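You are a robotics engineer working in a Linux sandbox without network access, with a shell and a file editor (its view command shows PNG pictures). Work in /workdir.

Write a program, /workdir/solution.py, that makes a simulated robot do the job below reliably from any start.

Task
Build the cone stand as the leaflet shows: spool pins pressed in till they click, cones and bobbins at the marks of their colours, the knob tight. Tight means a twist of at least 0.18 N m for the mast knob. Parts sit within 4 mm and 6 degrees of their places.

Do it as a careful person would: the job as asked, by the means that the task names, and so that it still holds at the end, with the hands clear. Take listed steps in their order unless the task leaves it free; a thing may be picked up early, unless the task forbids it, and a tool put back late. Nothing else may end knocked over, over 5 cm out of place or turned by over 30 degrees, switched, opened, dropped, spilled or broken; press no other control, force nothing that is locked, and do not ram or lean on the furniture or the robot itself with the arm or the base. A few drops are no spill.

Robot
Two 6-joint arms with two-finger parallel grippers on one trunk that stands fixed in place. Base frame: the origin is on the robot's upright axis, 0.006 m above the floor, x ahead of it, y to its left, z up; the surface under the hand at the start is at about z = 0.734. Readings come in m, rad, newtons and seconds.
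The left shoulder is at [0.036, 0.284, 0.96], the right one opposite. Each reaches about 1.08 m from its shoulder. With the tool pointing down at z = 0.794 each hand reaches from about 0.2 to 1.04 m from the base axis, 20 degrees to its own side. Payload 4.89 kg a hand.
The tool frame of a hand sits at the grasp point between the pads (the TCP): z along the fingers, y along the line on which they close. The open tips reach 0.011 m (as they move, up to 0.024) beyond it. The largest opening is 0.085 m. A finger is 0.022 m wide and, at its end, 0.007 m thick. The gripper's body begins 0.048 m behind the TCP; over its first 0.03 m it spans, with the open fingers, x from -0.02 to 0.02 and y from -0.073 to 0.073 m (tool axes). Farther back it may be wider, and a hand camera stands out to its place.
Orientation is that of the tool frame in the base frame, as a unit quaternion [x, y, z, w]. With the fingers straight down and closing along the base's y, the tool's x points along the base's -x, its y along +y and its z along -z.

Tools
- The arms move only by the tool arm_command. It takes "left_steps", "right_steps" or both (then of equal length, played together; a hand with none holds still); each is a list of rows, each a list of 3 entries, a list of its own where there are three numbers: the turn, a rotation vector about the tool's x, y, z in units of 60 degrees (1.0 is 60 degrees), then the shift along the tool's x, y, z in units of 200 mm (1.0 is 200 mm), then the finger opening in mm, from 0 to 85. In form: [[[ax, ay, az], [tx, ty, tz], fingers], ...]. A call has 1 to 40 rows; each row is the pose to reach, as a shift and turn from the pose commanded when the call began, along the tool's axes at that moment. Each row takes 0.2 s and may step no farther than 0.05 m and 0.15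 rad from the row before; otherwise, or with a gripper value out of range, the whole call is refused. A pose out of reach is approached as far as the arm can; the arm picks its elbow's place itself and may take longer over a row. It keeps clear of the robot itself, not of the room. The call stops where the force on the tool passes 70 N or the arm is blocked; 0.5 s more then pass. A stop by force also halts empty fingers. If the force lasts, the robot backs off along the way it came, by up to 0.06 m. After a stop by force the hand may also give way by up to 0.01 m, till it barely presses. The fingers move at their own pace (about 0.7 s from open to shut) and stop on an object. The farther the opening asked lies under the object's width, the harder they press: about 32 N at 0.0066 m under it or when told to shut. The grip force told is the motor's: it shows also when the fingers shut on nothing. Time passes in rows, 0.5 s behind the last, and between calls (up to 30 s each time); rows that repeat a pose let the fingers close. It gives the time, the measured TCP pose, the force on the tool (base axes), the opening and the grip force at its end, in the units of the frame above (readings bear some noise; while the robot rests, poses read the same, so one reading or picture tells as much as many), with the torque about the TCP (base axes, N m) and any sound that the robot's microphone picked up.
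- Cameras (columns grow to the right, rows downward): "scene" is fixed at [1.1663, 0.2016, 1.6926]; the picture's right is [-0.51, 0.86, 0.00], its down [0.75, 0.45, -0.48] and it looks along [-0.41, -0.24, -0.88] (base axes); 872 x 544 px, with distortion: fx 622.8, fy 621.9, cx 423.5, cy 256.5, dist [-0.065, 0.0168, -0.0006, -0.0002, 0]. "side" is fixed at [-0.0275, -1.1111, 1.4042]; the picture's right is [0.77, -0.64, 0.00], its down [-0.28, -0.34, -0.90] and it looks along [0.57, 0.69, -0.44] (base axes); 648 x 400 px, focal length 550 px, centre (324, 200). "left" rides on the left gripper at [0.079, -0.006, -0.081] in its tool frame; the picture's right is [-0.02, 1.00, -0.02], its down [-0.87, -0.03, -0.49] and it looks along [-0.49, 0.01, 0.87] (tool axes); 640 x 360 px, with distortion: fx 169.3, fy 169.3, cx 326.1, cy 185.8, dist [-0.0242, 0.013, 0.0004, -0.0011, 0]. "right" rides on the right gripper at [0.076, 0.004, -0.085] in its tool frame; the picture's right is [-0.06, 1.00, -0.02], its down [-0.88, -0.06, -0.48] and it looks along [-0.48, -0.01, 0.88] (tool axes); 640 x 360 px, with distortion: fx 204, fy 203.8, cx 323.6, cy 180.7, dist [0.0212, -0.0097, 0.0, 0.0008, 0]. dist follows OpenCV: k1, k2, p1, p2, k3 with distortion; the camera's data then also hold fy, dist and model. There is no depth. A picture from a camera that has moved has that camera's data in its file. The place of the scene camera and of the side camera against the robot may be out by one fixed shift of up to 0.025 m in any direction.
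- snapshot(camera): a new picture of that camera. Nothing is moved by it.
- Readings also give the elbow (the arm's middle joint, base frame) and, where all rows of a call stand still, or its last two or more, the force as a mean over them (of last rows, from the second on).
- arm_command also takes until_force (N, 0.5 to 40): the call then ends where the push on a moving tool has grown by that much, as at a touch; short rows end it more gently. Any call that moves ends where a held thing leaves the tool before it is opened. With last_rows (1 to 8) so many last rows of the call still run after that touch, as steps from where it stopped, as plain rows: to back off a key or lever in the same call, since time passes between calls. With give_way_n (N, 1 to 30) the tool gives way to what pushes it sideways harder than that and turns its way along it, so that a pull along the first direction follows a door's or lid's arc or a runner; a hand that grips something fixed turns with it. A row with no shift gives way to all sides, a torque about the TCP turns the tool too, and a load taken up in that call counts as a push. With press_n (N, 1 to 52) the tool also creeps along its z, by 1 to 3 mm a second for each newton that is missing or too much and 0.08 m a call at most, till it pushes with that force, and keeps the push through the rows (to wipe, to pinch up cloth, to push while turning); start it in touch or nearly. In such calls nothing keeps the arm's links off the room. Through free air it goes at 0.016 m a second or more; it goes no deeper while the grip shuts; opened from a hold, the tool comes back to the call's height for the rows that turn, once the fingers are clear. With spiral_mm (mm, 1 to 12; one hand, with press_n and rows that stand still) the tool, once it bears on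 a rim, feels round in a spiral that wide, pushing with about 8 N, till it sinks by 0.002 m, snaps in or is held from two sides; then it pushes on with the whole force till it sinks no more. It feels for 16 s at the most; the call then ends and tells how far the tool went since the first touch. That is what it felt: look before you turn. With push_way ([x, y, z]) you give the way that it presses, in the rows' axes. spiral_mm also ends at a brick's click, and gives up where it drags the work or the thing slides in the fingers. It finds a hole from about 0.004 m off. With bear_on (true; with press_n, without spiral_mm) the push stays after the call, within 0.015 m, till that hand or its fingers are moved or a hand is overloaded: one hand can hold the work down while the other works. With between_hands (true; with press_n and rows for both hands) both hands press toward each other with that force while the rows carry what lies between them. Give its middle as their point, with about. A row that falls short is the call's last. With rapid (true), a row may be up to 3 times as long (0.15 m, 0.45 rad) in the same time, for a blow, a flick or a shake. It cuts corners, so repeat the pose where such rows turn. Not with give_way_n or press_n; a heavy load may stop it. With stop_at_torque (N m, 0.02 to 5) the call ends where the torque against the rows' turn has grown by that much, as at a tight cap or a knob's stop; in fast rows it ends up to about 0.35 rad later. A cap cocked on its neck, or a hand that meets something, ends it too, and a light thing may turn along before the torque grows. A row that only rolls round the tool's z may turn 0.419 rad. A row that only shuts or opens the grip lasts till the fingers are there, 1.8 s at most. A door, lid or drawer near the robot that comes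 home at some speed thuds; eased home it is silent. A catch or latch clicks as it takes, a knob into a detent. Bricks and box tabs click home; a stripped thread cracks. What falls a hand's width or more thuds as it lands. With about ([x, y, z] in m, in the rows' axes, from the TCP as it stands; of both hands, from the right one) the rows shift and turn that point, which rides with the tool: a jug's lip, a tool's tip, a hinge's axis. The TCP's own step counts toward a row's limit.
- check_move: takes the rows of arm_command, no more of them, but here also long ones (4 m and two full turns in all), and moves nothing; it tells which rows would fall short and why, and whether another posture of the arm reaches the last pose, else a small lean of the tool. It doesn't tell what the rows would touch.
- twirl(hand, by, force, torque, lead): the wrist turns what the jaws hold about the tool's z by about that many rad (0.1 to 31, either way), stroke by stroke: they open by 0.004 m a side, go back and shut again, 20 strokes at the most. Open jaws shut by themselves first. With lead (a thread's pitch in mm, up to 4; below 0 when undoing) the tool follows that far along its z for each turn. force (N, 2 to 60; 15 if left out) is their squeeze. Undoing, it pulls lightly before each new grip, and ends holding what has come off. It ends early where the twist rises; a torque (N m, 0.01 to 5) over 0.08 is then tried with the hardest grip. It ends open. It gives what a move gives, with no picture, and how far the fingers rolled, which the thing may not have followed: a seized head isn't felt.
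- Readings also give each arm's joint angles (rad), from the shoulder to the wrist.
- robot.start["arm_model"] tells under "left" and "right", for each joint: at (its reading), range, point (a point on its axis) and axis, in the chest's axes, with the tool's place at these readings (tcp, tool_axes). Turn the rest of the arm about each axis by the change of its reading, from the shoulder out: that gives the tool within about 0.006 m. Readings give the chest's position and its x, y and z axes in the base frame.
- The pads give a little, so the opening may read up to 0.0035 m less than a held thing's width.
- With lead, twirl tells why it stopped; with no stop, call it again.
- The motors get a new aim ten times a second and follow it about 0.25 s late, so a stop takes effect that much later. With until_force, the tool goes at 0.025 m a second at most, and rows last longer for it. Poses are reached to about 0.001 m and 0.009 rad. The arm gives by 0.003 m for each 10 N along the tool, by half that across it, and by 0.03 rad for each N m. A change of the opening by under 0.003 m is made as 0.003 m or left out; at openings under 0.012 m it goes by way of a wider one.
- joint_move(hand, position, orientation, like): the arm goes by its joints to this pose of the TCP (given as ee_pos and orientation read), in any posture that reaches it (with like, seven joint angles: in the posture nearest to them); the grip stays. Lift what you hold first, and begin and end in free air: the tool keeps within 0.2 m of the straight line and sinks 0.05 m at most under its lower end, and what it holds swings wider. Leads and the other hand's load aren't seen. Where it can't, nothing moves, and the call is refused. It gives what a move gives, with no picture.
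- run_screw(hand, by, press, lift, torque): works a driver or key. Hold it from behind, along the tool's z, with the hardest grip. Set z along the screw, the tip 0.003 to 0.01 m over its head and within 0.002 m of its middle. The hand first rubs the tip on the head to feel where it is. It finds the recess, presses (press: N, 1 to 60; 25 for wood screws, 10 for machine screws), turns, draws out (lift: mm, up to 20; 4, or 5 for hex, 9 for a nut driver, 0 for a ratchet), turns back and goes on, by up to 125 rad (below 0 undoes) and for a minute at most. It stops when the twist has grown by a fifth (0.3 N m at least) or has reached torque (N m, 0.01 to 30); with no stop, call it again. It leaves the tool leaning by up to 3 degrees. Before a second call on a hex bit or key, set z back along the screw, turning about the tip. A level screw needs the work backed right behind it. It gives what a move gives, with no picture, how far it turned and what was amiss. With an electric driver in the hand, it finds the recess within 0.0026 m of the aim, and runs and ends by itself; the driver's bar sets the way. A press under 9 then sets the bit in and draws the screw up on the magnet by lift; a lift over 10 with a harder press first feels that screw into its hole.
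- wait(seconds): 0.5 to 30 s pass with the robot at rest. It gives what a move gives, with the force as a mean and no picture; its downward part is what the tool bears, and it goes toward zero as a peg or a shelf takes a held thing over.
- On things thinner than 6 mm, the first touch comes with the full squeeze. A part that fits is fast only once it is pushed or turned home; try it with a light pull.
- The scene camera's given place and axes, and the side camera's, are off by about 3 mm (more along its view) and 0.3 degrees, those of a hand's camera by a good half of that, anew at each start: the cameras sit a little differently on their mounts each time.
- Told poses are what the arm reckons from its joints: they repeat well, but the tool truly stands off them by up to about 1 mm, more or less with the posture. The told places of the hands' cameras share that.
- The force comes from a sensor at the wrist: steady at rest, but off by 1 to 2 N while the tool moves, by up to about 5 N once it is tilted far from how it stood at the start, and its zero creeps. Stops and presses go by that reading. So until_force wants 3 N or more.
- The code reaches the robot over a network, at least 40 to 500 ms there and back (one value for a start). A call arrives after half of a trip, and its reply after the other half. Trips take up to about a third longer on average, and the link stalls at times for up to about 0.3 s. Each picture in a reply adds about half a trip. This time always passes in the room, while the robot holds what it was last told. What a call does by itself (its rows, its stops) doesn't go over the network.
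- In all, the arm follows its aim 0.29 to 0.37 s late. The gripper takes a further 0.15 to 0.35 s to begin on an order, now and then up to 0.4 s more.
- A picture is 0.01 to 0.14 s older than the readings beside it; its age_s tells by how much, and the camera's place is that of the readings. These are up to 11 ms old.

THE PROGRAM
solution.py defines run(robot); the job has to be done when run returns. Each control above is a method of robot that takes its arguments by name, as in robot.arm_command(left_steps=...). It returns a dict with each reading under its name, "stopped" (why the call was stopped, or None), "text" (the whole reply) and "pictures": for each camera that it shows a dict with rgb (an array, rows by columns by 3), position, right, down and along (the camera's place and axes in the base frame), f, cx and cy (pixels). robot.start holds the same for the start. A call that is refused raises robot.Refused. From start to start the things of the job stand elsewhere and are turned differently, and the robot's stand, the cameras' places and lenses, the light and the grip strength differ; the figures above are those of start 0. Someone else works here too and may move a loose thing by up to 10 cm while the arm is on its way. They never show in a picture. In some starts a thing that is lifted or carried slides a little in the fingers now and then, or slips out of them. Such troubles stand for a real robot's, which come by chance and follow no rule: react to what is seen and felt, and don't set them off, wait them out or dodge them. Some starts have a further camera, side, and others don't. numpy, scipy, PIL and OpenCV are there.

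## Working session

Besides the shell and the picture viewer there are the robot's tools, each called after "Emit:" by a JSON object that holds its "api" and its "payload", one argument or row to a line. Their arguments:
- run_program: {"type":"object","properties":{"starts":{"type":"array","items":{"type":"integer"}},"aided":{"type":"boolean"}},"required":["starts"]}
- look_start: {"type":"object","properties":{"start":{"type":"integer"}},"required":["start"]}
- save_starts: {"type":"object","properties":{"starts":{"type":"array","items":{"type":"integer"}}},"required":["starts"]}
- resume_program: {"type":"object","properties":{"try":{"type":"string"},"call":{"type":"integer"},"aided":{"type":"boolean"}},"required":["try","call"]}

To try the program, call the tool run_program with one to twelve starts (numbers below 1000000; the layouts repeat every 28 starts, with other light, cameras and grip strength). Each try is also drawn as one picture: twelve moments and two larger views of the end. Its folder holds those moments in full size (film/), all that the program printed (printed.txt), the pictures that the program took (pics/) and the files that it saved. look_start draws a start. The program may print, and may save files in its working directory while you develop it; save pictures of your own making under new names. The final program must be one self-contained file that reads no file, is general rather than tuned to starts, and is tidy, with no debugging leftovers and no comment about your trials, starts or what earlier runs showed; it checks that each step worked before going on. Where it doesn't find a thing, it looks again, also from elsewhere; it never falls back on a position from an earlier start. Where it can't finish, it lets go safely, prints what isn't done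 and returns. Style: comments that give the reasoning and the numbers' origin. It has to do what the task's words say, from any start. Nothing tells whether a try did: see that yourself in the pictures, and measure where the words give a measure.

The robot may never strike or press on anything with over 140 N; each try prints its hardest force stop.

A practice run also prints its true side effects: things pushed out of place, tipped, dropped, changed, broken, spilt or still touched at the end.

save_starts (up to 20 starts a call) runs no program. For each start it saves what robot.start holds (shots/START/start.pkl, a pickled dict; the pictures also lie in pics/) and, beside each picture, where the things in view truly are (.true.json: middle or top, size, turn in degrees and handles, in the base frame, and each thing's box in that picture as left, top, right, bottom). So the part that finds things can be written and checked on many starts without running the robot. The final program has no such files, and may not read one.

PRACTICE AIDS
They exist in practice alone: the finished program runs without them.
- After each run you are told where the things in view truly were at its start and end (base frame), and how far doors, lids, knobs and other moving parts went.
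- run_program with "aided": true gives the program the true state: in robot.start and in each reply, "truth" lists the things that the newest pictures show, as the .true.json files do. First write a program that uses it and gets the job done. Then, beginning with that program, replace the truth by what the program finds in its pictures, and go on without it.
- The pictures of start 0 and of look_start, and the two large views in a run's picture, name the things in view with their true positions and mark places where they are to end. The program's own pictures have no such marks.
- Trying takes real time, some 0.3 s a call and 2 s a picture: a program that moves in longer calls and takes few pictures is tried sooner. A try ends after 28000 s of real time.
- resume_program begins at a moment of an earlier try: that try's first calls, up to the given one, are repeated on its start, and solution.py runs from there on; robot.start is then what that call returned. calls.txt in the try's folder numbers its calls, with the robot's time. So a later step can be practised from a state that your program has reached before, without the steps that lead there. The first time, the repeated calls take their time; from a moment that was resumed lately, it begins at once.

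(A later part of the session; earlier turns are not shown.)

View /workdir/v/m.png

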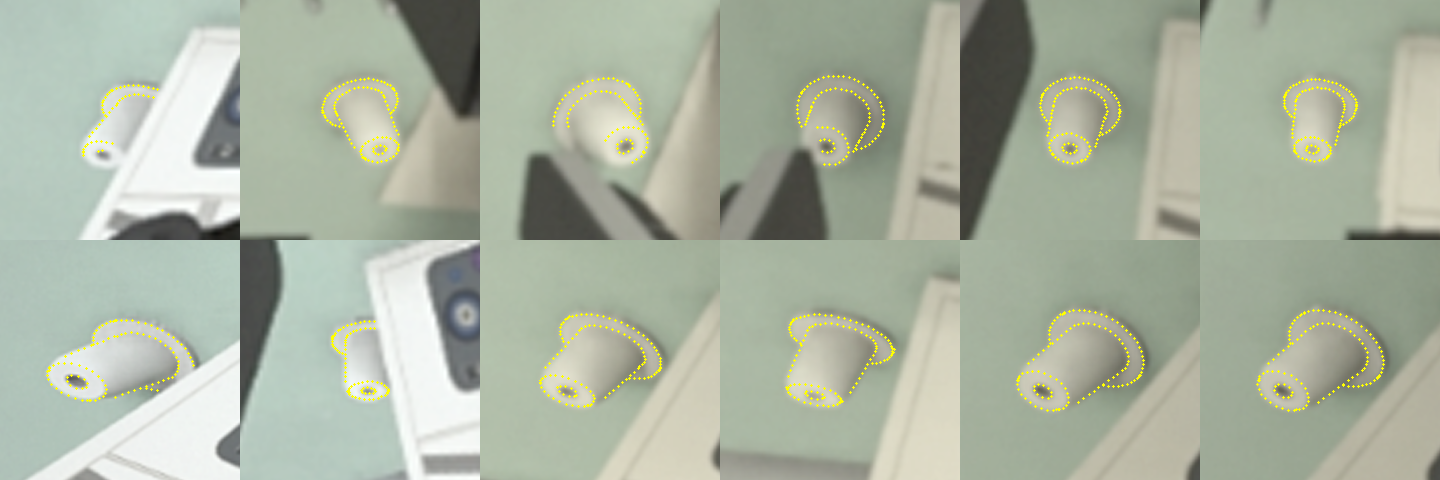

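```bash
cd /workdir; ls; ls dev dev/src; wc -l dev/src/*.py; cat dev/build.sh
```

```text
dev
pics
runs
shots
solution.py
start0
v
dev:
base.py
build.sh
calls.py
collect1.py
crops.py
drops.pkl
drops.py
dry.py
ed.py
endcheck.py
fallen.py
fallplan.py
feas.py
handm.py
kin.py
knob.py
leaf.py
lg
lib.py
m1.py
m2.py
meas.py
meas2.py
merits.py
mkresume.py
mkscenes.py
mksurvey.py
mont.py
pics.py
plantest.py
resume.pkl
scenes
seated.py
sec
slips.py
sm
src
src_v1
src_v2
src_v3
src_v4
src_v5
src_v6
src_v7
topview.py
vis.py
wrap.py
x_drop.py
x_mischief.py
x_resume.py
x_thumb.py

dev/src:
a_head.py
b_shapes.py
c_vision.py
d_body.py
e_scene.py
f_plan.py
g_job.py
    83 dev/src/a_head.py
   223 dev/src/b_shapes.py
   325 dev/src/c_vision.py
   275 dev/src/d_body.py
   396 dev/src/e_scene.py
   268 dev/src/f_plan.py
   681 dev/src/g_job.py
  2251 total
#!/bin/bash
# build.sh [final | extra files...]
cd /workdir
if [ "$1" = final ]; then cat dev/src/*.py > solution.py; else cat dev/src/*.py dev/wrap.py "$@" > solution.py; fi
python -c "import solution" && wc -l solution.py
```

```bash
cd /workdir; cat dev/src/a_head.py dev/src/b_shapes.py
```

```text
"""Builds the cone stand in the leaflet's order.

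Bobbins, spool pins, cone holders, cones, mast, guide bar, knob.

Every thing has a small model of convex solids and edges. The models are matched
to the hand cameras' pictures to find the things, to see how a part sits in the
fingers and to check its seat, and they make the height map in which grips and
paths are planned. Lengths are in mm, angles in rad and forces in N; frames are
4 x 4 matrices.
"""
import copy
import itertools
from collections import namedtuple
from functools import cached_property, lru_cache

import cv2
import numpy as np
from numpy.linalg import inv, norm
from scipy import fft, ndimage
from scipy.optimize import linear_sum_assignment
from scipy.spatial import ConvexHull
from scipy.spatial.transform import Rotation

UP = np.array([0.0, 0.0, 1.0])
DEG = np.pi / 180


class Setback(Exception):
    """A step did not work out; after a new look it may be tried again."""


class Jam(Setback):
    """The held part does not go into its seat."""


class Bump(Setback):
    """The arm has met something on a way that was taken to be clear."""


# ---------------------------------------------------------------- frames

def frame(at=(0, 0, 0), turn=(0, 0, 0)):
    """The frame at a point, turned by a rotation vector."""
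    result = np.eye(4)
    result[:3, :3] = cv2.Rodrigues(np.array(turn, float))[0]
    result[:3, 3] = at
    return result


def zoom(scale):
    return np.diag([scale, scale, scale, 1.0])


def apply(pose, points):
    return np.asarray(points, float) @ pose[:3, :3].T + pose[:3, 3]


def unit(vectors):
    return vectors / (norm(vectors, axis=-1, keepdims=True) + 1e-12)


def wrap(angle, period=2 * np.pi):
    return (angle + period / 2) % period - period / 2


def heading(pose):
    return np.arctan2(pose[1, 0], pose[0, 0])


def tilt(pose):
    return np.arccos(np.clip(pose[2, 2], -1, 1))


def circle(radius, z, at=(0, 0), count=24):
    angle = np.arange(count) * 2 * np.pi / count
    return np.c_[at[0] + radius * np.cos(angle), at[1] + radius * np.sin(angle), np.full(count, z)]


def oblong(half_x, half_y, z, at=(0, 0)):
    return np.array([(at[0] + i * half_x, at[1] + j * half_y, z)
                     for i, j in ((1, 1), (-1, 1), (-1, -1), (1, -1))], float)


# ---------------------------------------------------------------- models

class Solid:
    """A convex body, as corners and as bounding planes (normal, offset)."""

    def __init__(self, corners, planes=None):
        self.corners = np.asarray(corners, float)
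        self.planes = np.unique(ConvexHull(self.corners).equations.round(5), axis=0) if planes is None else planes
        self.middle = (self.corners.min(0) + self.corners.max(0)) / 2
        self.radius = norm(self.corners - self.middle, axis=1).max()

    def moved(self, pose):
        return Solid(apply(pose, self.corners), self.planes @ inv(pose))


def buried(points, solids, depth):
    """Which points lie that deep inside one of the solids."""
    return np.any([(points @ solid.planes[:, :3].T + solid.planes[:, 3] < -depth).all(1) for solid in solids], 0)


def hidden(points, eye, solids, grow):
    """Which points have one of the solids, grown by a margin, between them and the eye."""
    result = np.zeros(len(points), bool)
    rays = eye - points
    along = unit(rays)
    for solid in solids:
        offset = eye - solid.middle
        near = np.flatnonzero(offset @ offset - (along @ offset) ** 2 < (solid.radius + 2 * abs(grow)) ** 2)
        if len(near):
            normals = solid.planes[:, :3].T
            rate = rays[near] @ normals + 1e-9
            crossing = (grow - points[near] @ normals - solid.planes[:, 3]) / rate
            enters = np.where(rate < 0, crossing, 0).max(1)
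            leaves = np.where(rate > 0, crossing, 1).min(1)
            result[near] |= enters < leaves
    return result


class Shape:
    """A thing's solids, its edges (rows of point and tangent) and its spots (point, tone, paint)."""

    def __init__(self, scale=1.0, spacing=3.0):
        self.scale, self.spacing = scale, spacing
        self.solids, self.drums = [], []
        self.lines = np.zeros((0, 6))
        self.spots = np.zeros((0, 5))

    def stroke(self, start, end):
        count = max(2, int(norm(end - start) / self.spacing))
        share = np.linspace(0, 1, count + 2)[1:-1, None]
        return np.c_[(start + share * (end - start)) * self.scale, np.tile(unit(end - start), (count, 1))]

    def line(self, start, end):
        self.lines = np.vstack([self.lines, self.stroke(np.array(start, float), np.array(end, float))])
        return self

    def loop(self, corners):
        for start, end in zip(corners, np.roll(corners, 1, axis=0)):
            self.line(start, end)
        return self

    def ring(self, radius, z, at=(0, 0)):
        count = max(10, int(2 * np.pi * radius / self.spacing))
        tangents = np.cross(UP, circle(1, 0, count=count))
        self.lines = np.vstack([self.lines, np.c_[circle(radius, z, at, count) * self.scale, tangents]])
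        return self

    def body(self, *corners):
        self.solids.append(Solid(np.vstack(corners) * self.scale))
        return self

    def drum(self, low, high, at=(0, 0)):
        """A round body between two (radius, z); its outline depends on the viewer."""
        self.drums.append((low, high, np.array(at, float)))
        return self.body(circle(*low, at), circle(*high, at))

    def block(self, half_x, half_y, bottom, top, at=(0, 0)):
        low, high = oblong(half_x, half_y, bottom, at), oblong(half_x, half_y, top, at)
        for start, end in zip(low, high):
            self.line(start, end)
        return self.loop(low).loop(high).body(low, high)

    def mark(self, *points, tone=0.0, paint=0.0):
        """Spots that are light (tone over 0) or dark, or that bear the thing's colour (paint over 0) or don't."""
        points = np.vstack(points) * self.scale
        self.spots = np.vstack([self.spots, np.c_[points, np.tile((tone, paint), (len(points), 1)) / len(points)]])
        return self

    def edges(self, eye):
        """The edges that the shape itself does not hide from an eye given in its own frame."""
        found = [self.lines]
        for (r0, z0), (r1, z1), at in self.drums:
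            away = eye / self.scale - (*at, z0)
            facing = (r0 + (r1 - r0) / (z1 - z0) * away[2]) / (norm(away[:2]) + 1e-9)
            if abs(facing) < 1:
                for angle in np.arctan2(away[1], away[0]) + np.arccos(facing) * np.array([-1, 1]):
                    out = np.array([np.cos(angle), np.sin(angle)])
                    found.append(self.stroke(np.r_[at + r0 * out, z0], np.r_[at + r1 * out, z1]))
        found = np.vstack(found)
        return found[~hidden(found[:, :3], eye, self.solids, -0.15)]

    @cached_property
    def corners(self):
        return np.vstack([solid.corners for solid in self.solids])

    @cached_property
    def surface(self):
        return skin(self.solids, 4)

    @cached_property
    def height(self):
        return self.corners[:, 2].max()

    @cached_property
    def radius(self):
        return norm(self.corners[:, :2], axis=1).max()


# The kit's nominal measures, taken from close-up pictures. All of its parts share one
# scale, which is measured on the foot. Each origin is the middle of the underside.
PLATE_TOP, BOSS_TOP, SOCKET_TOP = 14, 30, 44
BOSSES = [(78 * k, -2.5) for k in (-1.5, -0.5, 0.5, 1.5)]
DOTS = [(x, -47.5) for x, _ in BOSSES]
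PEGS = [(-78, -54.5), (78, -54.5)]
SOCKET = (0, 53.5)
MAST_SHOULDER = 165
RACK_PINS = [(47 + 40 * k - 82, 0, 5) for k in range(4)]
RACK_MAST = (-82, 0, 5)


def foot_shape(scale):
    foot = Shape(scale, 4)
    rounded = [circle(18, z, at[:2], 16) for at in oblong(137, 54.5, 0) for z in (0, PLATE_TOP - 1)]
    foot.body(*rounded).body(oblong(140, 70, 0), oblong(140, 70, PLATE_TOP))
    for side in (-1, 1):
        foot.line((-135, 72.5 * side, 13), (135, 72.5 * side, 13)).line((155 * side, -53, 13), (155 * side, 53, 13))
    for boss, dot in zip(BOSSES, DOTS):
        foot.drum((16, PLATE_TOP), (16, BOSS_TOP), boss).ring(16, PLATE_TOP, boss).ring(16, BOSS_TOP, boss)
        foot.ring(4.3, BOSS_TOP, boss).ring(7, 14.3, dot)
    for peg in PEGS:
        foot.drum((2.5, PLATE_TOP), (2.5, 35), peg).ring(10.8, 14.3, peg).ring(14, 14.3, peg)
    return foot.block(14.3, 10.3, PLATE_TOP, SOCKET_TOP, SOCKET).loop(oblong(9.3, 5.3, SOCKET_TOP, SOCKET))


def bar_shape(scale):
    # Long straight edges are found all over the room, so the hub and the white eyelets get most of the points.
    bar = Shape(scale, 10).block(135, 7, 0, 12)
    bar.spacing = 2
    bar.block(12.25, 9.75, 0, 12).loop(oblong(6.25, 3.9, 12))
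    for x, _ in BOSSES:
        bar.ring(5, 13, (x, 0)).ring(2.4, 13, (x, 0))
        bar.mark(circle(3.5, 13, (x, 0), 6), tone=1).mark((x - 12, 0, 12), (x + 12, 0, 12), tone=-1)
    return bar.line((135, -7, 12), (135, 7, 12)).line((-135, -7, 12), (-135, 7, 12))


def wheel_shape(scale, radius, height):
    wheel = Shape(scale, 2).drum((radius - 0.2, 0), (radius - 0.2, height))
    wheel.ring(radius, 0.5).ring(radius, height).ring(3, height)
    wheel.mark(circle(radius - 4.5, 0), paint=1).mark(circle(radius - 4.5, height), paint=1)
    return wheel.mark(circle(radius + 12, height), paint=-0.5)


def pin_shape(scale):
    pin = Shape(scale, 2).drum((3.9, 2), (3.9, 73)).drum((2, 0), (3.9, 2)).drum((3.9, 73), (2, 75))
    return pin.ring(3.4, 1).ring(3.4, 74)


def holder_shape(scale):
    holder = Shape(scale).drum((26, 0), (26, 4)).drum((17.5, 4), (14.8, 32)).drum((14.8, 32), (12, 35))
    for z in (0, 35):
        holder.ring(4.4, z).mark(circle(9, z), tone=1).mark(circle(1.5, z, count=6), tone=-1)
    return holder.ring(26, 4).ring(17.5, 4).ring(12.5, 35).ring(25.3, 0)


def cone_shape(scale):
    cone = Shape(scale).drum((22, 0), (21, 10)).drum((28.2, 10), (20.7, 88)).drum((14, 88), (13, 100))
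    cone.ring(28.2, 10).ring(20.7, 88).ring(13, 100).ring(9.3, 100)
    return cone.mark(circle(22.6, 70), circle(18, 88), paint=1)


def mast_shape(scale):
    mast = Shape(scale, 4).block(9, 5, 0, MAST_SHOULDER)
    mast.spacing = 1.5
    return mast.block(6, 3.75, MAST_SHOULDER, 175.5).drum((2.6, 175.5), (2.6, 190)).ring(2.3, 190)


def rack_shape(scale):
    rack = Shape(scale, 5).block(82.5, 25, 0, 24.5, (22.5, 0)).block(22.5, 25, 0, 4, (-82.5, 0))
    rack.block(14.6, 10.8, 4, 29, RACK_MAST)
    rack.mark(oblong(17, 19, 4, RACK_MAST), paint=0.5)
    return rack.mark(*[oblong(x, 16, 24.5, (22.5, 0)) for x in (15, 45, 75)], paint=1)


def cradle_shape(scale, upturned):
    plate, ridge = ((10, 14), (0, 10)) if upturned else ((0, 4), (4, 14))
    cradle = Shape(scale, 5).block(90, 25, *plate).block(5, 25, *ridge, (-70, 0)).block(5, 25, *ridge, (70, 0))
    return cradle.mark(*[oblong(x, 16, plate[1]) for x in (15, 45, 84)], paint=1)


def leaflet_shape():
    """An A3 sheet (420 x 297) that leans back by 30 degrees on a strut; its lower part is in view."""
    leaflet = Shape(1, 8).body([(x, y, z) for x, z in ((0, 0), (0, 2), (148, 259), (220, 0)) for y in (-210, 210)])
    return leaflet.line((0, -210, 2), (0, 210, 2)).line((0, -210, 2), (74, -210, 130.5)).line((0, 210, 2), (74, 210, 130.5))


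def carton_shape():
    """The carton is only to be avoided: room for it on any face, round the middle of its colour."""
    carton = Shape().body(circle(90, 0, count=12), circle(90, 140, count=12))
    return carton.mark(*[circle(radius, z, count=8) for radius in (10, 25) for z in (25, 50)], paint=1)


@lru_cache(maxsize=None)
def shapes_of(kind, scale):
    """The shapes in which a kind of thing may show on the table."""
    if kind == "cradle":
        return [cradle_shape(scale, False), cradle_shape(scale, True)]
    makers = {"foot": foot_shape, "bar": bar_shape, "pin": pin_shape, "holder": holder_shape, "cone": cone_shape,
              "mast": mast_shape, "rack": rack_shape,
              "bobbin": lambda s: wheel_shape(s, 10.5, 12), "knob": lambda s: wheel_shape(s, 13.3, 14.5),
              "leaflet": lambda s: leaflet_shape(), "carton": lambda s: carton_shape()}
    return [makers[kind](scale)]
```

```bash
cd /workdir; cat dev/src/c_vision.py dev/src/d_body.py
```

```text
# ---------------------------------------------------------------- pictures

# Hues in degrees, measured against the table's colour, which takes out each camera's cast.
HUES = {"red": 2, "orange": 31, "wood": 29, "yellow": 51, "green": 118, "teal": -172, "blue": -143,
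        "purple": -84, "pink": -38}


def packed(image):
    """An image in whole hundredths, which halves the room that some thirty views take."""
    return np.round(100 * image).astype(np.int16)


def sample(image, pixels, how=cv2.INTER_LINEAR):
    """A packed image's values at a two-dimensional array of pixels; 0 outside."""
    return cv2.remap(image, pixels.astype(np.float32), None, how) / np.float32(100)


class View:
    """One picture, with its camera's frame, its arm's side and tool frame, and the hand's solids."""

    def __init__(self, picture, camera, side=None, hand=(), tool=None):
        self.rgb = np.asarray(picture["rgb"], np.uint8)
        self.focal = np.array([picture["f"], picture.get("fy", picture["f"])])
        # The told centre counts from the picture's corner, OpenCV from the first pixel's middle.
        self.centre = np.array([picture["cx"], picture["cy"]]) - 0.5
        self.lens = np.array(picture.get("dist", np.zeros(5)), float)
        self.size = np.array(self.rgb.shape[1::-1])
        self.camera, self.side, self.hand, self.tool = camera, side, list(hand), tool

    @property
    def eye(self):
        return self.camera[:3, 3]

    def without_hand(self):
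        """The same view with nothing taken to be hidden by the fingers."""
        view = copy.copy(self)
        view.hand = []
        return view

    def project(self, points):
        local = (points - self.eye) @ self.camera[:3, :3]
        depth = np.maximum(local[..., 2], 1e-3)
        x, y = local[..., 0] / depth, local[..., 1] / depth
        k1, k2, p1, p2, k3 = self.lens
        # Beyond the picture's corners the lens polynomial would fold points back in.
        r2 = np.minimum(x * x + y * y, self.widest)
        x, y = np.clip(x, -9, 9), np.clip(y, -9, 9)
        swell = 1 + r2 * (k1 + r2 * (k2 + r2 * k3))
        return np.stack([x * swell + 2 * p1 * x * y + p2 * (r2 + 2 * x * x),
                         y * swell + 2 * p2 * x * y + p1 * (r2 + 2 * y * y)], -1) * self.focal + self.centre

    @cached_property
    def widest(self):
        """The squared slope of a ray up to which the lens model still spreads rays outward."""
        k1, k2, _, _, k3 = self.lens
        r2 = np.linspace(0, 9, 91)
        return r2[np.cumprod(1 + r2 * (3 * k1 + r2 * (5 * k2 + r2 * 7 * k3)) > 0.2).sum() - 1]

    def inside(self, pixels, border=4):
        return ((pixels > border) & (pixels < self.size - 1 - border)).all(-1)

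    def sees(self, points, blockers=()):
        seen = self.inside(self.project(points))
        seen[seen] = ~hidden(points[seen], self.eye, [*self.hand, *blockers], 1.0)
        return seen

    @cached_property
    def smooth(self):
        return packed(cv2.GaussianBlur(self.rgb.astype(np.float32), (0, 0), 0.7))

    @cached_property
    def grain(self):
        """Each pixel's edge direction as (cos, sin) of twice its angle, fading to 0 in the noise.

        A faint edge counts as much as a strong one, so light and colour cast do not matter.
        """
        tone = np.sqrt(self.smooth / np.float32(100) + 4)
        dx, dy = cv2.Scharr(tone, -1, 1, 0) / 32, cv2.Scharr(tone, -1, 0, 1) / 32
        power = (dx * dx + dy * dy).sum(-1)
        field = np.dstack([(dx * dx - dy * dy).sum(-1), (2 * dx * dy).sum(-1)])
        # An edge's blurred flanks are held down against its crest.
        crest = cv2.dilate(power, np.ones((3, 3), np.uint8))
        return packed(field / (0.7 * power + 0.3 * crest + 3 * np.median(power) + 1e-3)[..., None])

    def grain_in_space(self):
        """Per pixel the six terms of the quadratic form that rates a 3-D tangent against its edge."""
        pixels = np.dstack(np.meshgrid(*map(np.arange, self.size)))
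        rays = np.dstack([(pixels - self.centre) / self.focal, np.ones(pixels.shape[:2])])
        rays = unit(rays).astype(np.float32)
        angle = np.arctan2(self.grain[..., 1], self.grain[..., 0]) / 2
        across = unit(np.cross(rays, np.dstack([-np.sin(angle), np.cos(angle), 0 * angle])))
        axes = self.camera[:3, :3].T.astype(np.float32)
        form = squares(np.cross(rays, across) @ axes) - squares(across @ axes)
        return form * norm(self.grain / np.float32(100), axis=-1, keepdims=True)

    @cached_property
    def tint(self):
        """Per pixel: how light it is against its surroundings (-1 to 1), and its colour as a 2-D vector."""
        light = np.log(self.smooth / np.float32(100) + 12)
        red, green, blue = np.moveaxis(light - np.median(light[::4, ::4][self.clear_of_hand[::4, ::4] > 0], 0), -1, 0)
        around = cv2.resize(ndimage.median_filter(light[4::8, 4::8].mean(-1), 9), tuple(self.size))
        return packed(np.dstack([np.tanh(2 * (light.mean(-1) - around)), red - (green + blue) / 2, 0.866 * (green - blue)]))

    @cached_property
    def clear_of_hand(self):
        mask = np.ones(self.rgb.shape[:2], np.uint8)
        for solid in self.hand:
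            ahead = solid.corners[(solid.corners - self.eye) @ self.camera[:3, 2] > 10]
            if len(ahead) > 2:
                cv2.fillConvexPoly(mask, cv2.convexHull(self.project(ahead).astype(np.int32)), 0)
        return cv2.erode(mask, np.ones((9, 9), np.uint8))


def painted(tint, colour):
    """How well tints show a colour, 0 to 1.

    Hues scatter by some 10 degrees and greys stay under a length of 0.12. Pink fades to a pale lilac in bright light.
    """
    scatter, faint = (28, 0.14) if colour == "pink" else (17, 0.2)
    chroma = tint[..., 1] + 1j * tint[..., 2]
    miss = wrap(np.angle(chroma) - HUES.get(colour, 0) * DEG)
    return abs(chroma) ** 2 / (abs(chroma) ** 2 + faint ** 2) * np.exp(-0.5 * (miss / (scatter * DEG)) ** 2)


def likeness(shape, pose, colour, views, blockers=()):
    """How well the pictures show the shape's light, dark and coloured spots: 0 by chance, 1 at best.

    Light and dark tell nothing on a shaded side. Without a spot to go by, the value neither passes nor fails the shape.
    """
    points = apply(pose, shape.spots[:, :3])
    shown, counts = np.zeros((len(points), 2)), np.zeros(len(points))
    for view in views:
        seen = view.sees(points, blockers) & ((shape.spots[:, 3] == 0) | (abs(pose[2, 2]) > 0.3))
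        if len(shape.lines):
            seen &= ~hidden(shape.spots[:, :3], apply(inv(pose), view.eye), shape.solids, -0.3)
        if seen.any():
            tint = sample(view.tint, view.project(points[None, seen]))[0]
            shown[seen] += np.c_[tint[:, 0], painted(tint, colour)]
            counts += seen
    return (shown * shape.spots[:, 3:]).sum() / (counts @ abs(shape.spots[:, 3:]).sum(1)) if counts.any() else 0.25


def squares(vectors):
    """Six terms whose dot product for two vectors is the square of theirs."""
    x, y, z = np.moveaxis(vectors, -1, 0)
    return np.stack([x * x, y * y, z * z, 2 ** 0.5 * x * y, 2 ** 0.5 * x * z, 2 ** 0.5 * y * z], -1)


class Trace:
    """A shape's visible edge points in one view, and how they move with the unknowns of a fit."""

    def __init__(self, shape, place, values, view, blockers):
        self.view, self.place, self.values = view, place, values
        pose = place(values, view)
        edges = shape.edges(apply(inv(pose), view.eye))
        self.edges = edges[view.sees(apply(pose, edges[:, :3]), blockers)]
        self.points = apply(pose, self.edges[:, :3])
        self.share = len(self.edges) / max(len(edges), 1)
        self.pixels = view.project(self.points)
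        tangents = unit(view.project(self.points + 0.1 * self.edges[:, 3:] @ pose[:3, :3].T) - self.pixels)
        self.normals = tangents[:, ::-1] * (1, -1)

    @cached_property
    def by_shift(self):
        """Pixels per mm of shift, as (point, 2, 3)."""
        return np.stack([self.view.project(self.points + 0.1 * axis) - self.pixels for axis in np.eye(3)], -1) / 0.1

    @cached_property
    def by_value(self):
        """Pixels per unit of each unknown, as (point, 2, unknown)."""
        shifts = [apply(self.place(self.values + 1e-4 * step, self.view), self.edges[:, :3]) - self.points
                  for step in np.eye(len(self.values))]
        return self.by_shift @ np.stack(shifts, -1) / 1e-4

    def agreement(self, trials=None):
        """For each trial set of values and each point: 1 on an edge of the right direction, 0 on none."""
        pixels = self.pixels[None]
        if trials is not None:
            pixels = pixels + np.tensordot(trials - self.values, self.by_value, (1, 2))
        x, y = self.normals.T
        grain = sample(self.view.grain, pixels)
        return grain[..., 0] * (x * x - y * y) + grain[..., 1] * 2 * x * y

    def misses(self, values, reach):
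        """How many pixels along its normal each point lies from the likeliest edge, and that edge's weight."""
        steps = np.arange(-reach - 1, reach + 1.1, 0.5)
        pixels = self.pixels + self.by_value @ (values - self.values)
        profile = sample(self.view.smooth, pixels[:, None] + steps[:, None] * self.normals[:, None], cv2.INTER_CUBIC)
        slope = norm(profile[:, 2:] - profile[:, :-2], axis=2)
        before, here, after, steps = slope[:, :-2], slope[:, 1:-1], slope[:, 2:], steps[2:-2]
        appeal = (here >= before) * (here > after) * np.sqrt(here) * np.exp(-(steps / reach) ** 2)
        best = np.arange(len(pixels)), appeal.argmax(1)
        vertex = (before[best] - after[best]) / np.minimum(before[best] - 2 * here[best] + after[best], -1e-6)
        # Slopes under about 3 grey levels a pixel are mostly grain.
        weight = (appeal[best] > 0) * here[best] ** 2 / (here[best] ** 2 + 9)
        return steps[best[1]] + np.clip(vertex, -1, 1) / 4, weight


Match = namedtuple("Match", "values score share")


def fit(shape, place, spread, views, blockers=(), roam=1.0, play=0.3, rounds=1):
    """Lays a shape's edges on the pictures' edges.

    place(values, view) is the shape's frame for the unknown values, which are expected within
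    spread of 0; roam times that range is combed first. Each view may be off by play mm.
    The match's score runs from 0 (chance) to 1; its share adds up how much of the shape each view shows.
    """
    spread = np.array(spread, float)
    values = np.zeros(len(spread))

    def trace_all():
        traces = [Trace(shape, place, values, view, blockers) for view in views
                  if view.inside(view.project(apply(place(values, view), shape.lines[:, :3]))).any()]
        return [trace for trace in traces if len(trace.edges) >= 8]

    traces = trace_all()
    if traces and roam:
        dice = np.random.default_rng(0)
        best = values[None]
        for width in (1.0, 0.4, 0.15):
            trials = best[dice.integers(len(best), size=250)] + dice.normal(size=(250, len(spread))) * spread * roam * width
            trials = np.vstack([best, trials])
            merit = np.hstack([trace.agreement(trials) for trace in traces]).mean(1)
            best = trials[np.argsort(0.004 * ((trials / spread) ** 2).sum(1) - merit)[:6]]
        values = best[0]
        traces = trace_all()
    for reaches in [(5, 4, 3)] * (rounds - 1) + [(3, 2.5, 2), (2, 1.5, 1.5)]:
        for reach in reaches:
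            system, pull = np.diag(spread ** -2), -values / spread ** 2
            for trace in traces:
                miss, weight = trace.misses(values, reach)
                weight = weight / (1 + (3 * miss / reach) ** 2)
                slopes = np.einsum("ni,nik->nk", trace.normals, np.dstack([trace.by_value, trace.by_shift]))
                full, drive = (slopes.T * weight) @ slopes, (slopes.T * weight) @ miss
                # The view's own shift is solved for and dropped (Schur complement).
                taken = full[:-3, -3:] @ inv(full[-3:, -3:] + np.eye(3) / play ** 2)
                system = system + full[:-3, :-3] - taken @ full[-3:, :-3]
                pull = pull + drive[:-3] - taken @ drive[-3:]
            values = values + np.linalg.solve(system, pull)
        traces = trace_all()
    if not traces:
        return Match(values, 0.0, 0.0)
    return Match(values, np.hstack([trace.agreement() for trace in traces]).mean(), sum(t.share for t in traces))


def nudged(pose, values):
    """A frame shifted along the base's axes and turned about them: values are x, y, z, yaw, roll, pitch."""
    x, y, z, yaw, roll, pitch = np.r_[values, np.zeros(6 - len(values))]
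    result = frame(turn=(roll, pitch, yaw)) @ pose
    result[:3, 3] = pose[:3, 3] + (x, y, z)
    return result


class Sweep:
    """Looks for shapes all over an area of the table, in many views at once.

    The views' edges are cast onto level planes and averaged there, so that only what truly lies at
    a plane's height stays sharp. A shape's edges are then correlated with the planes that they lie in.
    """

    CELL = 2.0
    LAYER = 4.0

    def __init__(self, views):
        self.sources, self.earlier = [], None
        for view in views:
            terms = np.dstack([packed(view.grain_in_space()), view.tint, packed(view.clear_of_hand)])
            self.sources.append((view, [part * view.clear_of_hand[..., None] for part in np.split(terms, (3, 6), 2)]))

    def since(self, views):
        """The same sweep without the edges that these earlier views show as well."""
        sweep = copy.copy(self)
        sweep.earlier = Sweep(views) if views else None
        return sweep

    def plane(self, grid, z, colour, coarse):
        """A level plane's six edge terms, its tone and how well it shows the colour."""
        points = np.dstack([grid, np.full(grid.shape[:2], z)])
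        total = 0
        for view, images in self.sources:
            pixels = cv2.resize(view.project(points).astype(np.float32), None, fx=2, fy=2)
            total = total + cv2.merge([cv2.remap(image, pixels, None, cv2.INTER_NEAREST) for image in images])
        total = cv2.resize(total, None, fx=1 / coarse, fy=1 / coarse) / np.float32(100)
        mean = total[..., :9] / (total[..., 9:] + 0.5)
        mean[..., 7] = painted(mean[..., 6:], colour)
        terms = np.moveaxis(mean[..., :8], -1, 0)
        if self.earlier:
            terms[:6] -= self.earlier.plane(grid, z, colour, coarse)[:6]
        return terms

    def candidates(self, area, shape, colour, rest, yaws, count):
        """The likeliest frames in an area (low and high corner) for a shape that lies as the frame rest does."""
        counts = [fft.next_fast_len(int(span / self.CELL / 2) + 1) for span in area[1] - area[0]]
        # Projecting every second cell is enough; the pixels in between are interpolated.
        grid = area[0] + self.CELL * (2 * np.dstack(np.meshgrid(*map(np.arange, counts), indexing="ij")) + 0.5)
        eye = apply(inv(rest), rest[:3, 3] + (-50, -50, 1000))
        lines = shape.edges(eye)
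< truncated 51 characters >:3], eye, shape.solids if len(lines) else [], -0.3)]
        points = apply(rest, np.vstack([lines[:, :3], spots[:, :3]]))
        turns = np.array([frame(turn=yaw * UP)[:3, :3].T for yaw in yaws])
        terms = np.zeros((len(yaws), len(points), 8))
        terms[:, :len(lines), :6] = squares(lines[:, 3:] @ rest[:3, :3].T @ turns) / max(len(lines), 1)
        terms[:, len(lines):, 6:] = 0.5 * spots[:, 3:] / (abs(spots[:, 3:]).sum() + 1e-9)
        coarse = 1 if len(yaws) <= 12 else 2
        cell, size = self.CELL * coarse, tuple(2 * np.array(counts) // coarse)
        cells = np.round(-(points @ turns)[..., :2] / cell).astype(int) % size
        layers = np.round(points[:, 2] / self.LAYER)
        spectra = [0] * len(yaws)
        for layer in np.unique(layers):
            rows = layers == layer
            plane = self.plane(grid, points[rows, 2].mean(), colour, coarse)
            for term in np.flatnonzero(abs(terms[:, rows]).max((0, 1)) > 1e-4):
                seen = fft.rfft2(plane[term])
                for index in range(len(yaws)):
                    kernel = np.zeros(size, np.float32)
                    np.add.at(kernel, tuple(cells[index, rows].T), terms[index, rows, term])
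                    spectra[index] = spectra[index] + fft.rfft2(kernel) * seen
        merits = np.array([fft.irfft2(spectra.pop(0), size) for _ in yaws])
        peaks = np.argwhere(merits == ndimage.maximum_filter(merits, (len(yaws) // 3 + 1, 5, 5), mode="wrap"))
        peaks = peaks[np.argsort(-merits[tuple(peaks.T)])[:count]]
        first = area[0] + (cell - self.CELL) / 2
        return [frame((*(first + cell * peak[1:]), 0), yaws[peak[0]] * UP) @ rest for peak in peaks]


# ---------------------------------------------------------------- the robot's body
# A hand's pose is the row (x, y, z, yaw, lean). The fingers always close along a level line.
# At yaw 0 and lean 0 they point down, with the camera on the robot's side; a lean tips them
# about the closing line towards the yaw's direction.

def tool_axes(poses):
    yaw, lean = poses[..., 3], poses[..., 4, None]
    ahead = np.stack([np.cos(yaw), np.sin(yaw), 0 * yaw], -1)
    return np.stack([-np.cos(lean) * ahead - np.sin(lean) * UP, np.cross(UP, ahead),
                     np.sin(lean) * ahead - np.cos(lean) * UP], -1)


def tool_frame(pose):
    result = frame(pose[:3])
    result[:3, :3] = tool_axes(pose)
    return result


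def tool_pose(frames, pivot=(0, 0, 0)):
    """The nearest poses to tool frames that leave the pivot, a point of the tool, where it is."""
    yaw = np.arctan2(-frames[..., 0, 1], frames[..., 1, 1])
    lean = np.arctan2(frames[..., 0, 2] * np.cos(yaw) + frames[..., 1, 2] * np.sin(yaw), -frames[..., 2, 2])
    poses = np.concatenate([frames[..., :3, 3], np.stack([yaw, lean], -1)], -1)
    poses[..., :3] += (frames[..., :3, :3] - tool_axes(poses)) @ np.array(pivot, float)
    return poses


def shifted(pose, by):
    return pose + np.r_[by, 0, 0]


def raised(pose, by):
    return shifted(pose, by * UP)


def carried(poses, points):
    """Points of the tool in the base frame, as (pose, point, 3)."""
    return points @ np.swapaxes(tool_axes(poses), 1, 2) + poses[:, None, :3]


def tip_length(opening):
    """How far the tips reach beyond the TCP: 11 mm when open, 24 mm when shut, on 57 mm links."""
    return 24.3 - 57.15 + np.sqrt(57.15 ** 2 - (opening / 2 - 5.2) ** 2)


def finger_solids(opening, tip=None):
    """The two pads, the two linkages and the palm, as outlined in the scene camera's pictures."""
    y, tip, shut = opening / 2, tip or tip_length(opening), 1 - opening / 85

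    def prism(half_x, side, outline):
        return Solid([(x, side * across, z) for across, z in outline for x in (-half_x, half_x)])

    pad = [(y, tip), (y + 7.5, tip), (y + 14, tip - 20), (y + 14, tip - 38), (y, tip - 38)]
    links = [(y + 1, tip - 38), (y + 14, tip - 38), (y + 32, tip - 46), (68 - 7 * shut, 27 * shut - 92),
             (30, -90), (6, -78), (y + 1, tip - 46)]
    palm = [oblong(20, 18, -63), oblong(20, 42, -80), circle(38, -95, count=12), circle(38, -142, count=12)]
    return [prism(11, 1, pad), prism(11, -1, pad), prism(19.5, 1, links), prism(19.5, -1, links), Solid(np.vstack(palm))]


def pad_edges(opening):
    """What the hand's camera shows of the pads: 22 x 37.5 mm, 1.2 mm of dark rubber on a light plate."""
    pads, tip = Shape(spacing=1), tip_length(opening)
    for side in (-1, 1):
        face, seam, back = side * (opening / 2 + np.array([0, 1.25, 6.45]))
        pads.line((-11, face, tip - 30), (-11, face, tip - 6)).line((-6, face, tip), (6, face, tip))
        pads.line((11, seam, tip - 36), (11, seam, tip - 6)).line((11, back, tip - 36), (11, back, tip - 14))
        pads.line((11, seam, tip - 37.5), (11, back, tip - 37.5))
    return pads


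def skin(solids, spacing):
    """Points all over the solids' surfaces, about that far apart."""
    result = []
    for solid in solids:
        points = []
        for triangle in solid.corners[ConvexHull(solid.corners).simplices]:
            count = int(2 * norm(np.ptp(triangle, axis=0)) / spacing) + 1
            i, j = np.triu_indices(count + 1)
            points.append(np.c_[i, j - i, count - j] @ triangle / count)
        points = np.vstack(points)
        result += [points[np.unique(np.round(points / spacing), axis=0, return_index=True)[1]], solid.corners]
    return np.vstack(result)


class Limb:
    """An arm's measures, from the start's arm model: what it reaches and what room it takes."""

    # The links' housings lie within this distance of the lines between the joints.
    GIRTH = 52

    def __init__(self, start, side):
        model = start["arm_model"][side]
        joints, axes = 1000 * np.array(model["point"]), np.array(model["axis"])
        self.side = side
        self.shoulder = 1000 * np.array(start["chest position"]) + joints[0]
        self.upper = norm(np.cross(joints[3] - joints[1], axes[1]))
        self.fore = norm(joints[4] - joints[3])
        self.offset = (joints[5] - joints[0]) @ axes[1]
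        self.wrist = abs((joints[6] - joints[5]) @ axes[5])
        self.tool = abs((1000 * np.array(model["tcp"]) - joints[5]) @ axes[6])
        self.roll_limit = model["range"][6][1]
        self.mount = inv(told_tool(start, side)) @ told_camera(start["pictures"][side])
        housing = apply(self.mount, np.vstack([oblong(15, 15, 0), oblong(15, 15, -26)]))
        bracket = np.vstack([housing[4:], oblong(5, 15, -115, (35, 0)), oblong(5, 15, -142, (35, 0))])
        plug = np.vstack([oblong(14, 20, z, (-44, 0)) for z in (-130, -85)])
        self.fittings = skin([Solid(housing), Solid(bracket), Solid(plug)], 9)

    @lru_cache(maxsize=None)
    def hand_points(self, opening, shut_to):
        """Points on the pads, as long as they get while shutting, and points on the rest of the hand."""
        solids = finger_solids(opening, tip_length(shut_to))
        return skin(solids[:2], 5), np.vstack([skin(solids[2:], 9), self.fittings])

    def posture(self, poses):
        """For each pose: the reach to spare in mm, the last joint's angle, and the joints from the hand up."""
        axes = tool_axes(poses)
        hand = poses[:, :3] - self.tool * axes[..., 2]
        out = hand - self.shoulder
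        swing = np.arctan2(out[:, 1], out[:, 0]) - np.arcsin(np.clip(self.offset / norm(out[:, :2], axis=1), -1, 1))
        across = np.c_[-np.sin(swing), np.cos(swing), 0 * swing]
        ahead = unit(np.cross(axes[..., 2], across))
        wrist = hand - self.wrist * ahead
        span = wrist - self.offset * across - self.shoulder
        length = norm(span, axis=1, keepdims=True)
        along = (length ** 2 + self.upper ** 2 - self.fore ** 2) / (2 * length)
        rise = np.sqrt(np.maximum(self.upper ** 2 - along ** 2, 0))
        elbow = self.shoulder + (along * span + rise * np.cross(span, across)) / length
        roll = np.arctan2((ahead * axes[..., 1]).sum(1), -(ahead * axes[..., 0]).sum(1))
        joints = [hand + 90 * axes[..., 2], hand, wrist, self.shoulder + span, elbow]
        return self.upper + self.fore - length[:, 0], roll, joints

    def reaches(self, poses, spare=10):
        """Also rules out fingers that point along the elbow's axis, where the wrist locks, or back at the forearm."""
        left, roll, (fingers, hand, wrist, cuff, _) = self.posture(poses)
        sideways = (unit(fingers - hand) * unit(wrist - cuff)).sum(1)
        return (left > spare) & (abs(roll) < self.roll_limit - 0.06) & (abs(sideways) < 0.88) & (unit(wrist - hand)[:, 2] < 0.8)

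    def bones(self, poses):
        """Points along the wrist's and the forearm's middle lines, which run on 20 mm past each joint."""
        joints = self.posture(poses)[2]
        return np.concatenate([np.linspace(start - 20 * unit(end - start), end + 20 * unit(end - start), count, axis=1)
                               for start, end, count in zip(joints, joints[1:], (5, 5, 6, 12))], 1)

    def unwound(self, poses):
        """The same poses with the yaw on the turn that the last joint can take."""
        out = poses[..., :3] - self.tool * tool_axes(poses)[..., 2] - self.shoulder
        swing = np.arctan2(out[..., 1], out[..., 0]) - self.offset / norm(out[..., :2], axis=-1)
        poses = poses.copy()
        poses[..., 3] = swing + wrap(poses[..., 3] - swing)
        return poses

    def drawn_in(self, poses):
        """The same poses, pulled towards the shoulder where they are out of reach."""
        poses = poses.copy()
        for _ in range(4):
            short = np.maximum(7 - self.posture(poses)[0], 0)
            poses[:, :2] += short[:, None] * unit(self.shoulder[:2] - poses[:, :2])
        return poses


def told_tool(reply, side):
    return frame(1000 * np.array(reply[side + "_ee_pos"]), Rotation.from_quat(reply[side + "_orientation"]).as_rotvec())


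def told_camera(picture):
    axes = np.array([picture["right"], picture["down"], picture["along"]]).T
    return frame(1000 * np.array(picture["position"]), Rotation.from_matrix(axes).as_rotvec())


def straight(start, end, stride=40.0):
    """Poses from start (left out) to end, within a row's limits of 50 mm and 0.15 rad."""
    count = int(max(norm(end[:3] - start[:3]) / stride, norm(end[3:] - start[3:]) / 0.13)) + 1
    return np.linspace(start, end, count + 1)[1:]


class Arm(Limb):
    """Moves one arm and takes its camera's pictures."""

    def __init__(self, robot, side):
        super().__init__(robot.start, side)
        self.robot, self.reading = robot, robot.start
        self.opening = 85
        self.held = self.grip = None
        self.clicked = False
        # Where the pads and the camera truly are against their told frames; see Scene.calibrate.
        self.pad_error, self.camera_error = np.eye(4), np.eye(4)
        # At rest the hand is in front of its own shoulder, short of the table and of the other arm's way.
        self.rest = np.r_[self.shoulder + (360, 0, 80), 0, 0]

    @property
    def frame(self):
        return told_tool(self.reading, self.side) @ self.pad_error

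    @property
    def pose(self):
        return self.unwound(tool_pose(self.frame))

    @property
    def width(self):
        return 1000 * self.reading[self.side + "_gripper_width"]

    def torque_about(self, point):
        """The torque on the hand about the upright through a point, in N m."""
        lever = (self.frame[:3, 3] - point) / 1000
        return self.reading[self.side + "_torque"][2] + np.cross(lever, self.reading[self.side + "_force"])[2]

    def steps_to(self, poses):
        """Poses as seen from the measured one, so that errors don't add up from call to call."""
        return [inv(self.frame) @ tool_frame(pose) for pose in poses]

    def command(self, steps, **options):
        """Plays frames given in the tool's present one. True if the call ended early."""
        steps = [self.pad_error @ step @ inv(self.pad_error) for step in steps]
        rows = [[(Rotation.from_matrix(step[:3, :3]).as_rotvec() / (60 * DEG)).tolist(),
                 (step[:3, 3] / 200).tolist(), float(self.opening)] for step in steps]
        try:
            self.reading = self.robot.arm_command(**{self.side + "_steps": rows}, **options)
        except self.robot.Refused as refusal:
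            raise Setback(f"a move was refused: {refusal}") from refusal
        stopped = self.reading["stopped"] or ""
        self.clicked |= "snap" in str(self.reading.get("heard"))
        emptied = "left the tool" in stopped
        if self.held and (emptied or self.width < 3):
            part, self.held = self.held, None
            part.attach(None)
            part.lost = True
            raise Setback(f"the {part} slipped out of the fingers")
        if stopped and not (options or emptied):
            raise Bump(f"the {self.side} arm was stopped: {stopped}")
        return bool(stopped)

    def move(self, poses, **options):
        """Goes through any number of poses. True if it ended early."""
        # 22 rows keep a call's whole turn under half a revolution.
        for first in range(0, len(poses), 22):
            if self.command(self.steps_to(poses[first:first + 22]), **options):
                return True
        # Near full reach a quick call may end up to 10 mm short.
        short = norm(self.pose[:3] - poses[-1][:3]) > 2.5
        return short and self.command(self.steps_to([*straight(self.pose, poses[-1], 10), poses[-1]]), **options)

    def go(self, pose):
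        self.move([*straight(self.pose, pose, 25), pose])

    def lift(self, by):
        self.go(self.drawn_in(raised(self.pose, by)[None])[0])

    def feel(self, stops, goal, force, pace):
        """Pauses at each of the stops, then nears a goal by pace mm a row. True if it met that much force.

        Plain calls land some 0.4 mm off at random; calls that watch the force don't, so they also serve for fine aim.
        """
        poses = [self.pose]
        for stop in stops:
            poses += [*straight(poses[-1], stop, 20), stop]
        return self.command(self.steps_to([*poses[1:], *straight(poses[-1], goal, pace)]), until_force=force)

    def press(self, height, force):
        """Pushes straight down to a height, with up to that force. The arm gives by some 0.7 mm a newton."""
        self.feel([], raised(self.pose, height - self.pose[2] - 0.7 * force), force, 1.5)

    def fingers(self, opening):
        if opening != self.opening:
            self.opening = opening
            self.command([np.eye(4)] * 2)

    def look(self, wide=False):
        """A picture; for a wide one empty fingers open out of the way."""
        if wide and not self.held:
            self.fingers(85)
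        picture = self.robot.snapshot(camera=self.side)["pictures"][self.side]
        hand = [solid.moved(self.frame) for solid in finger_solids(self.width)]
        return View(picture, told_camera(picture) @ self.camera_error, self.side, hand, self.frame)
```

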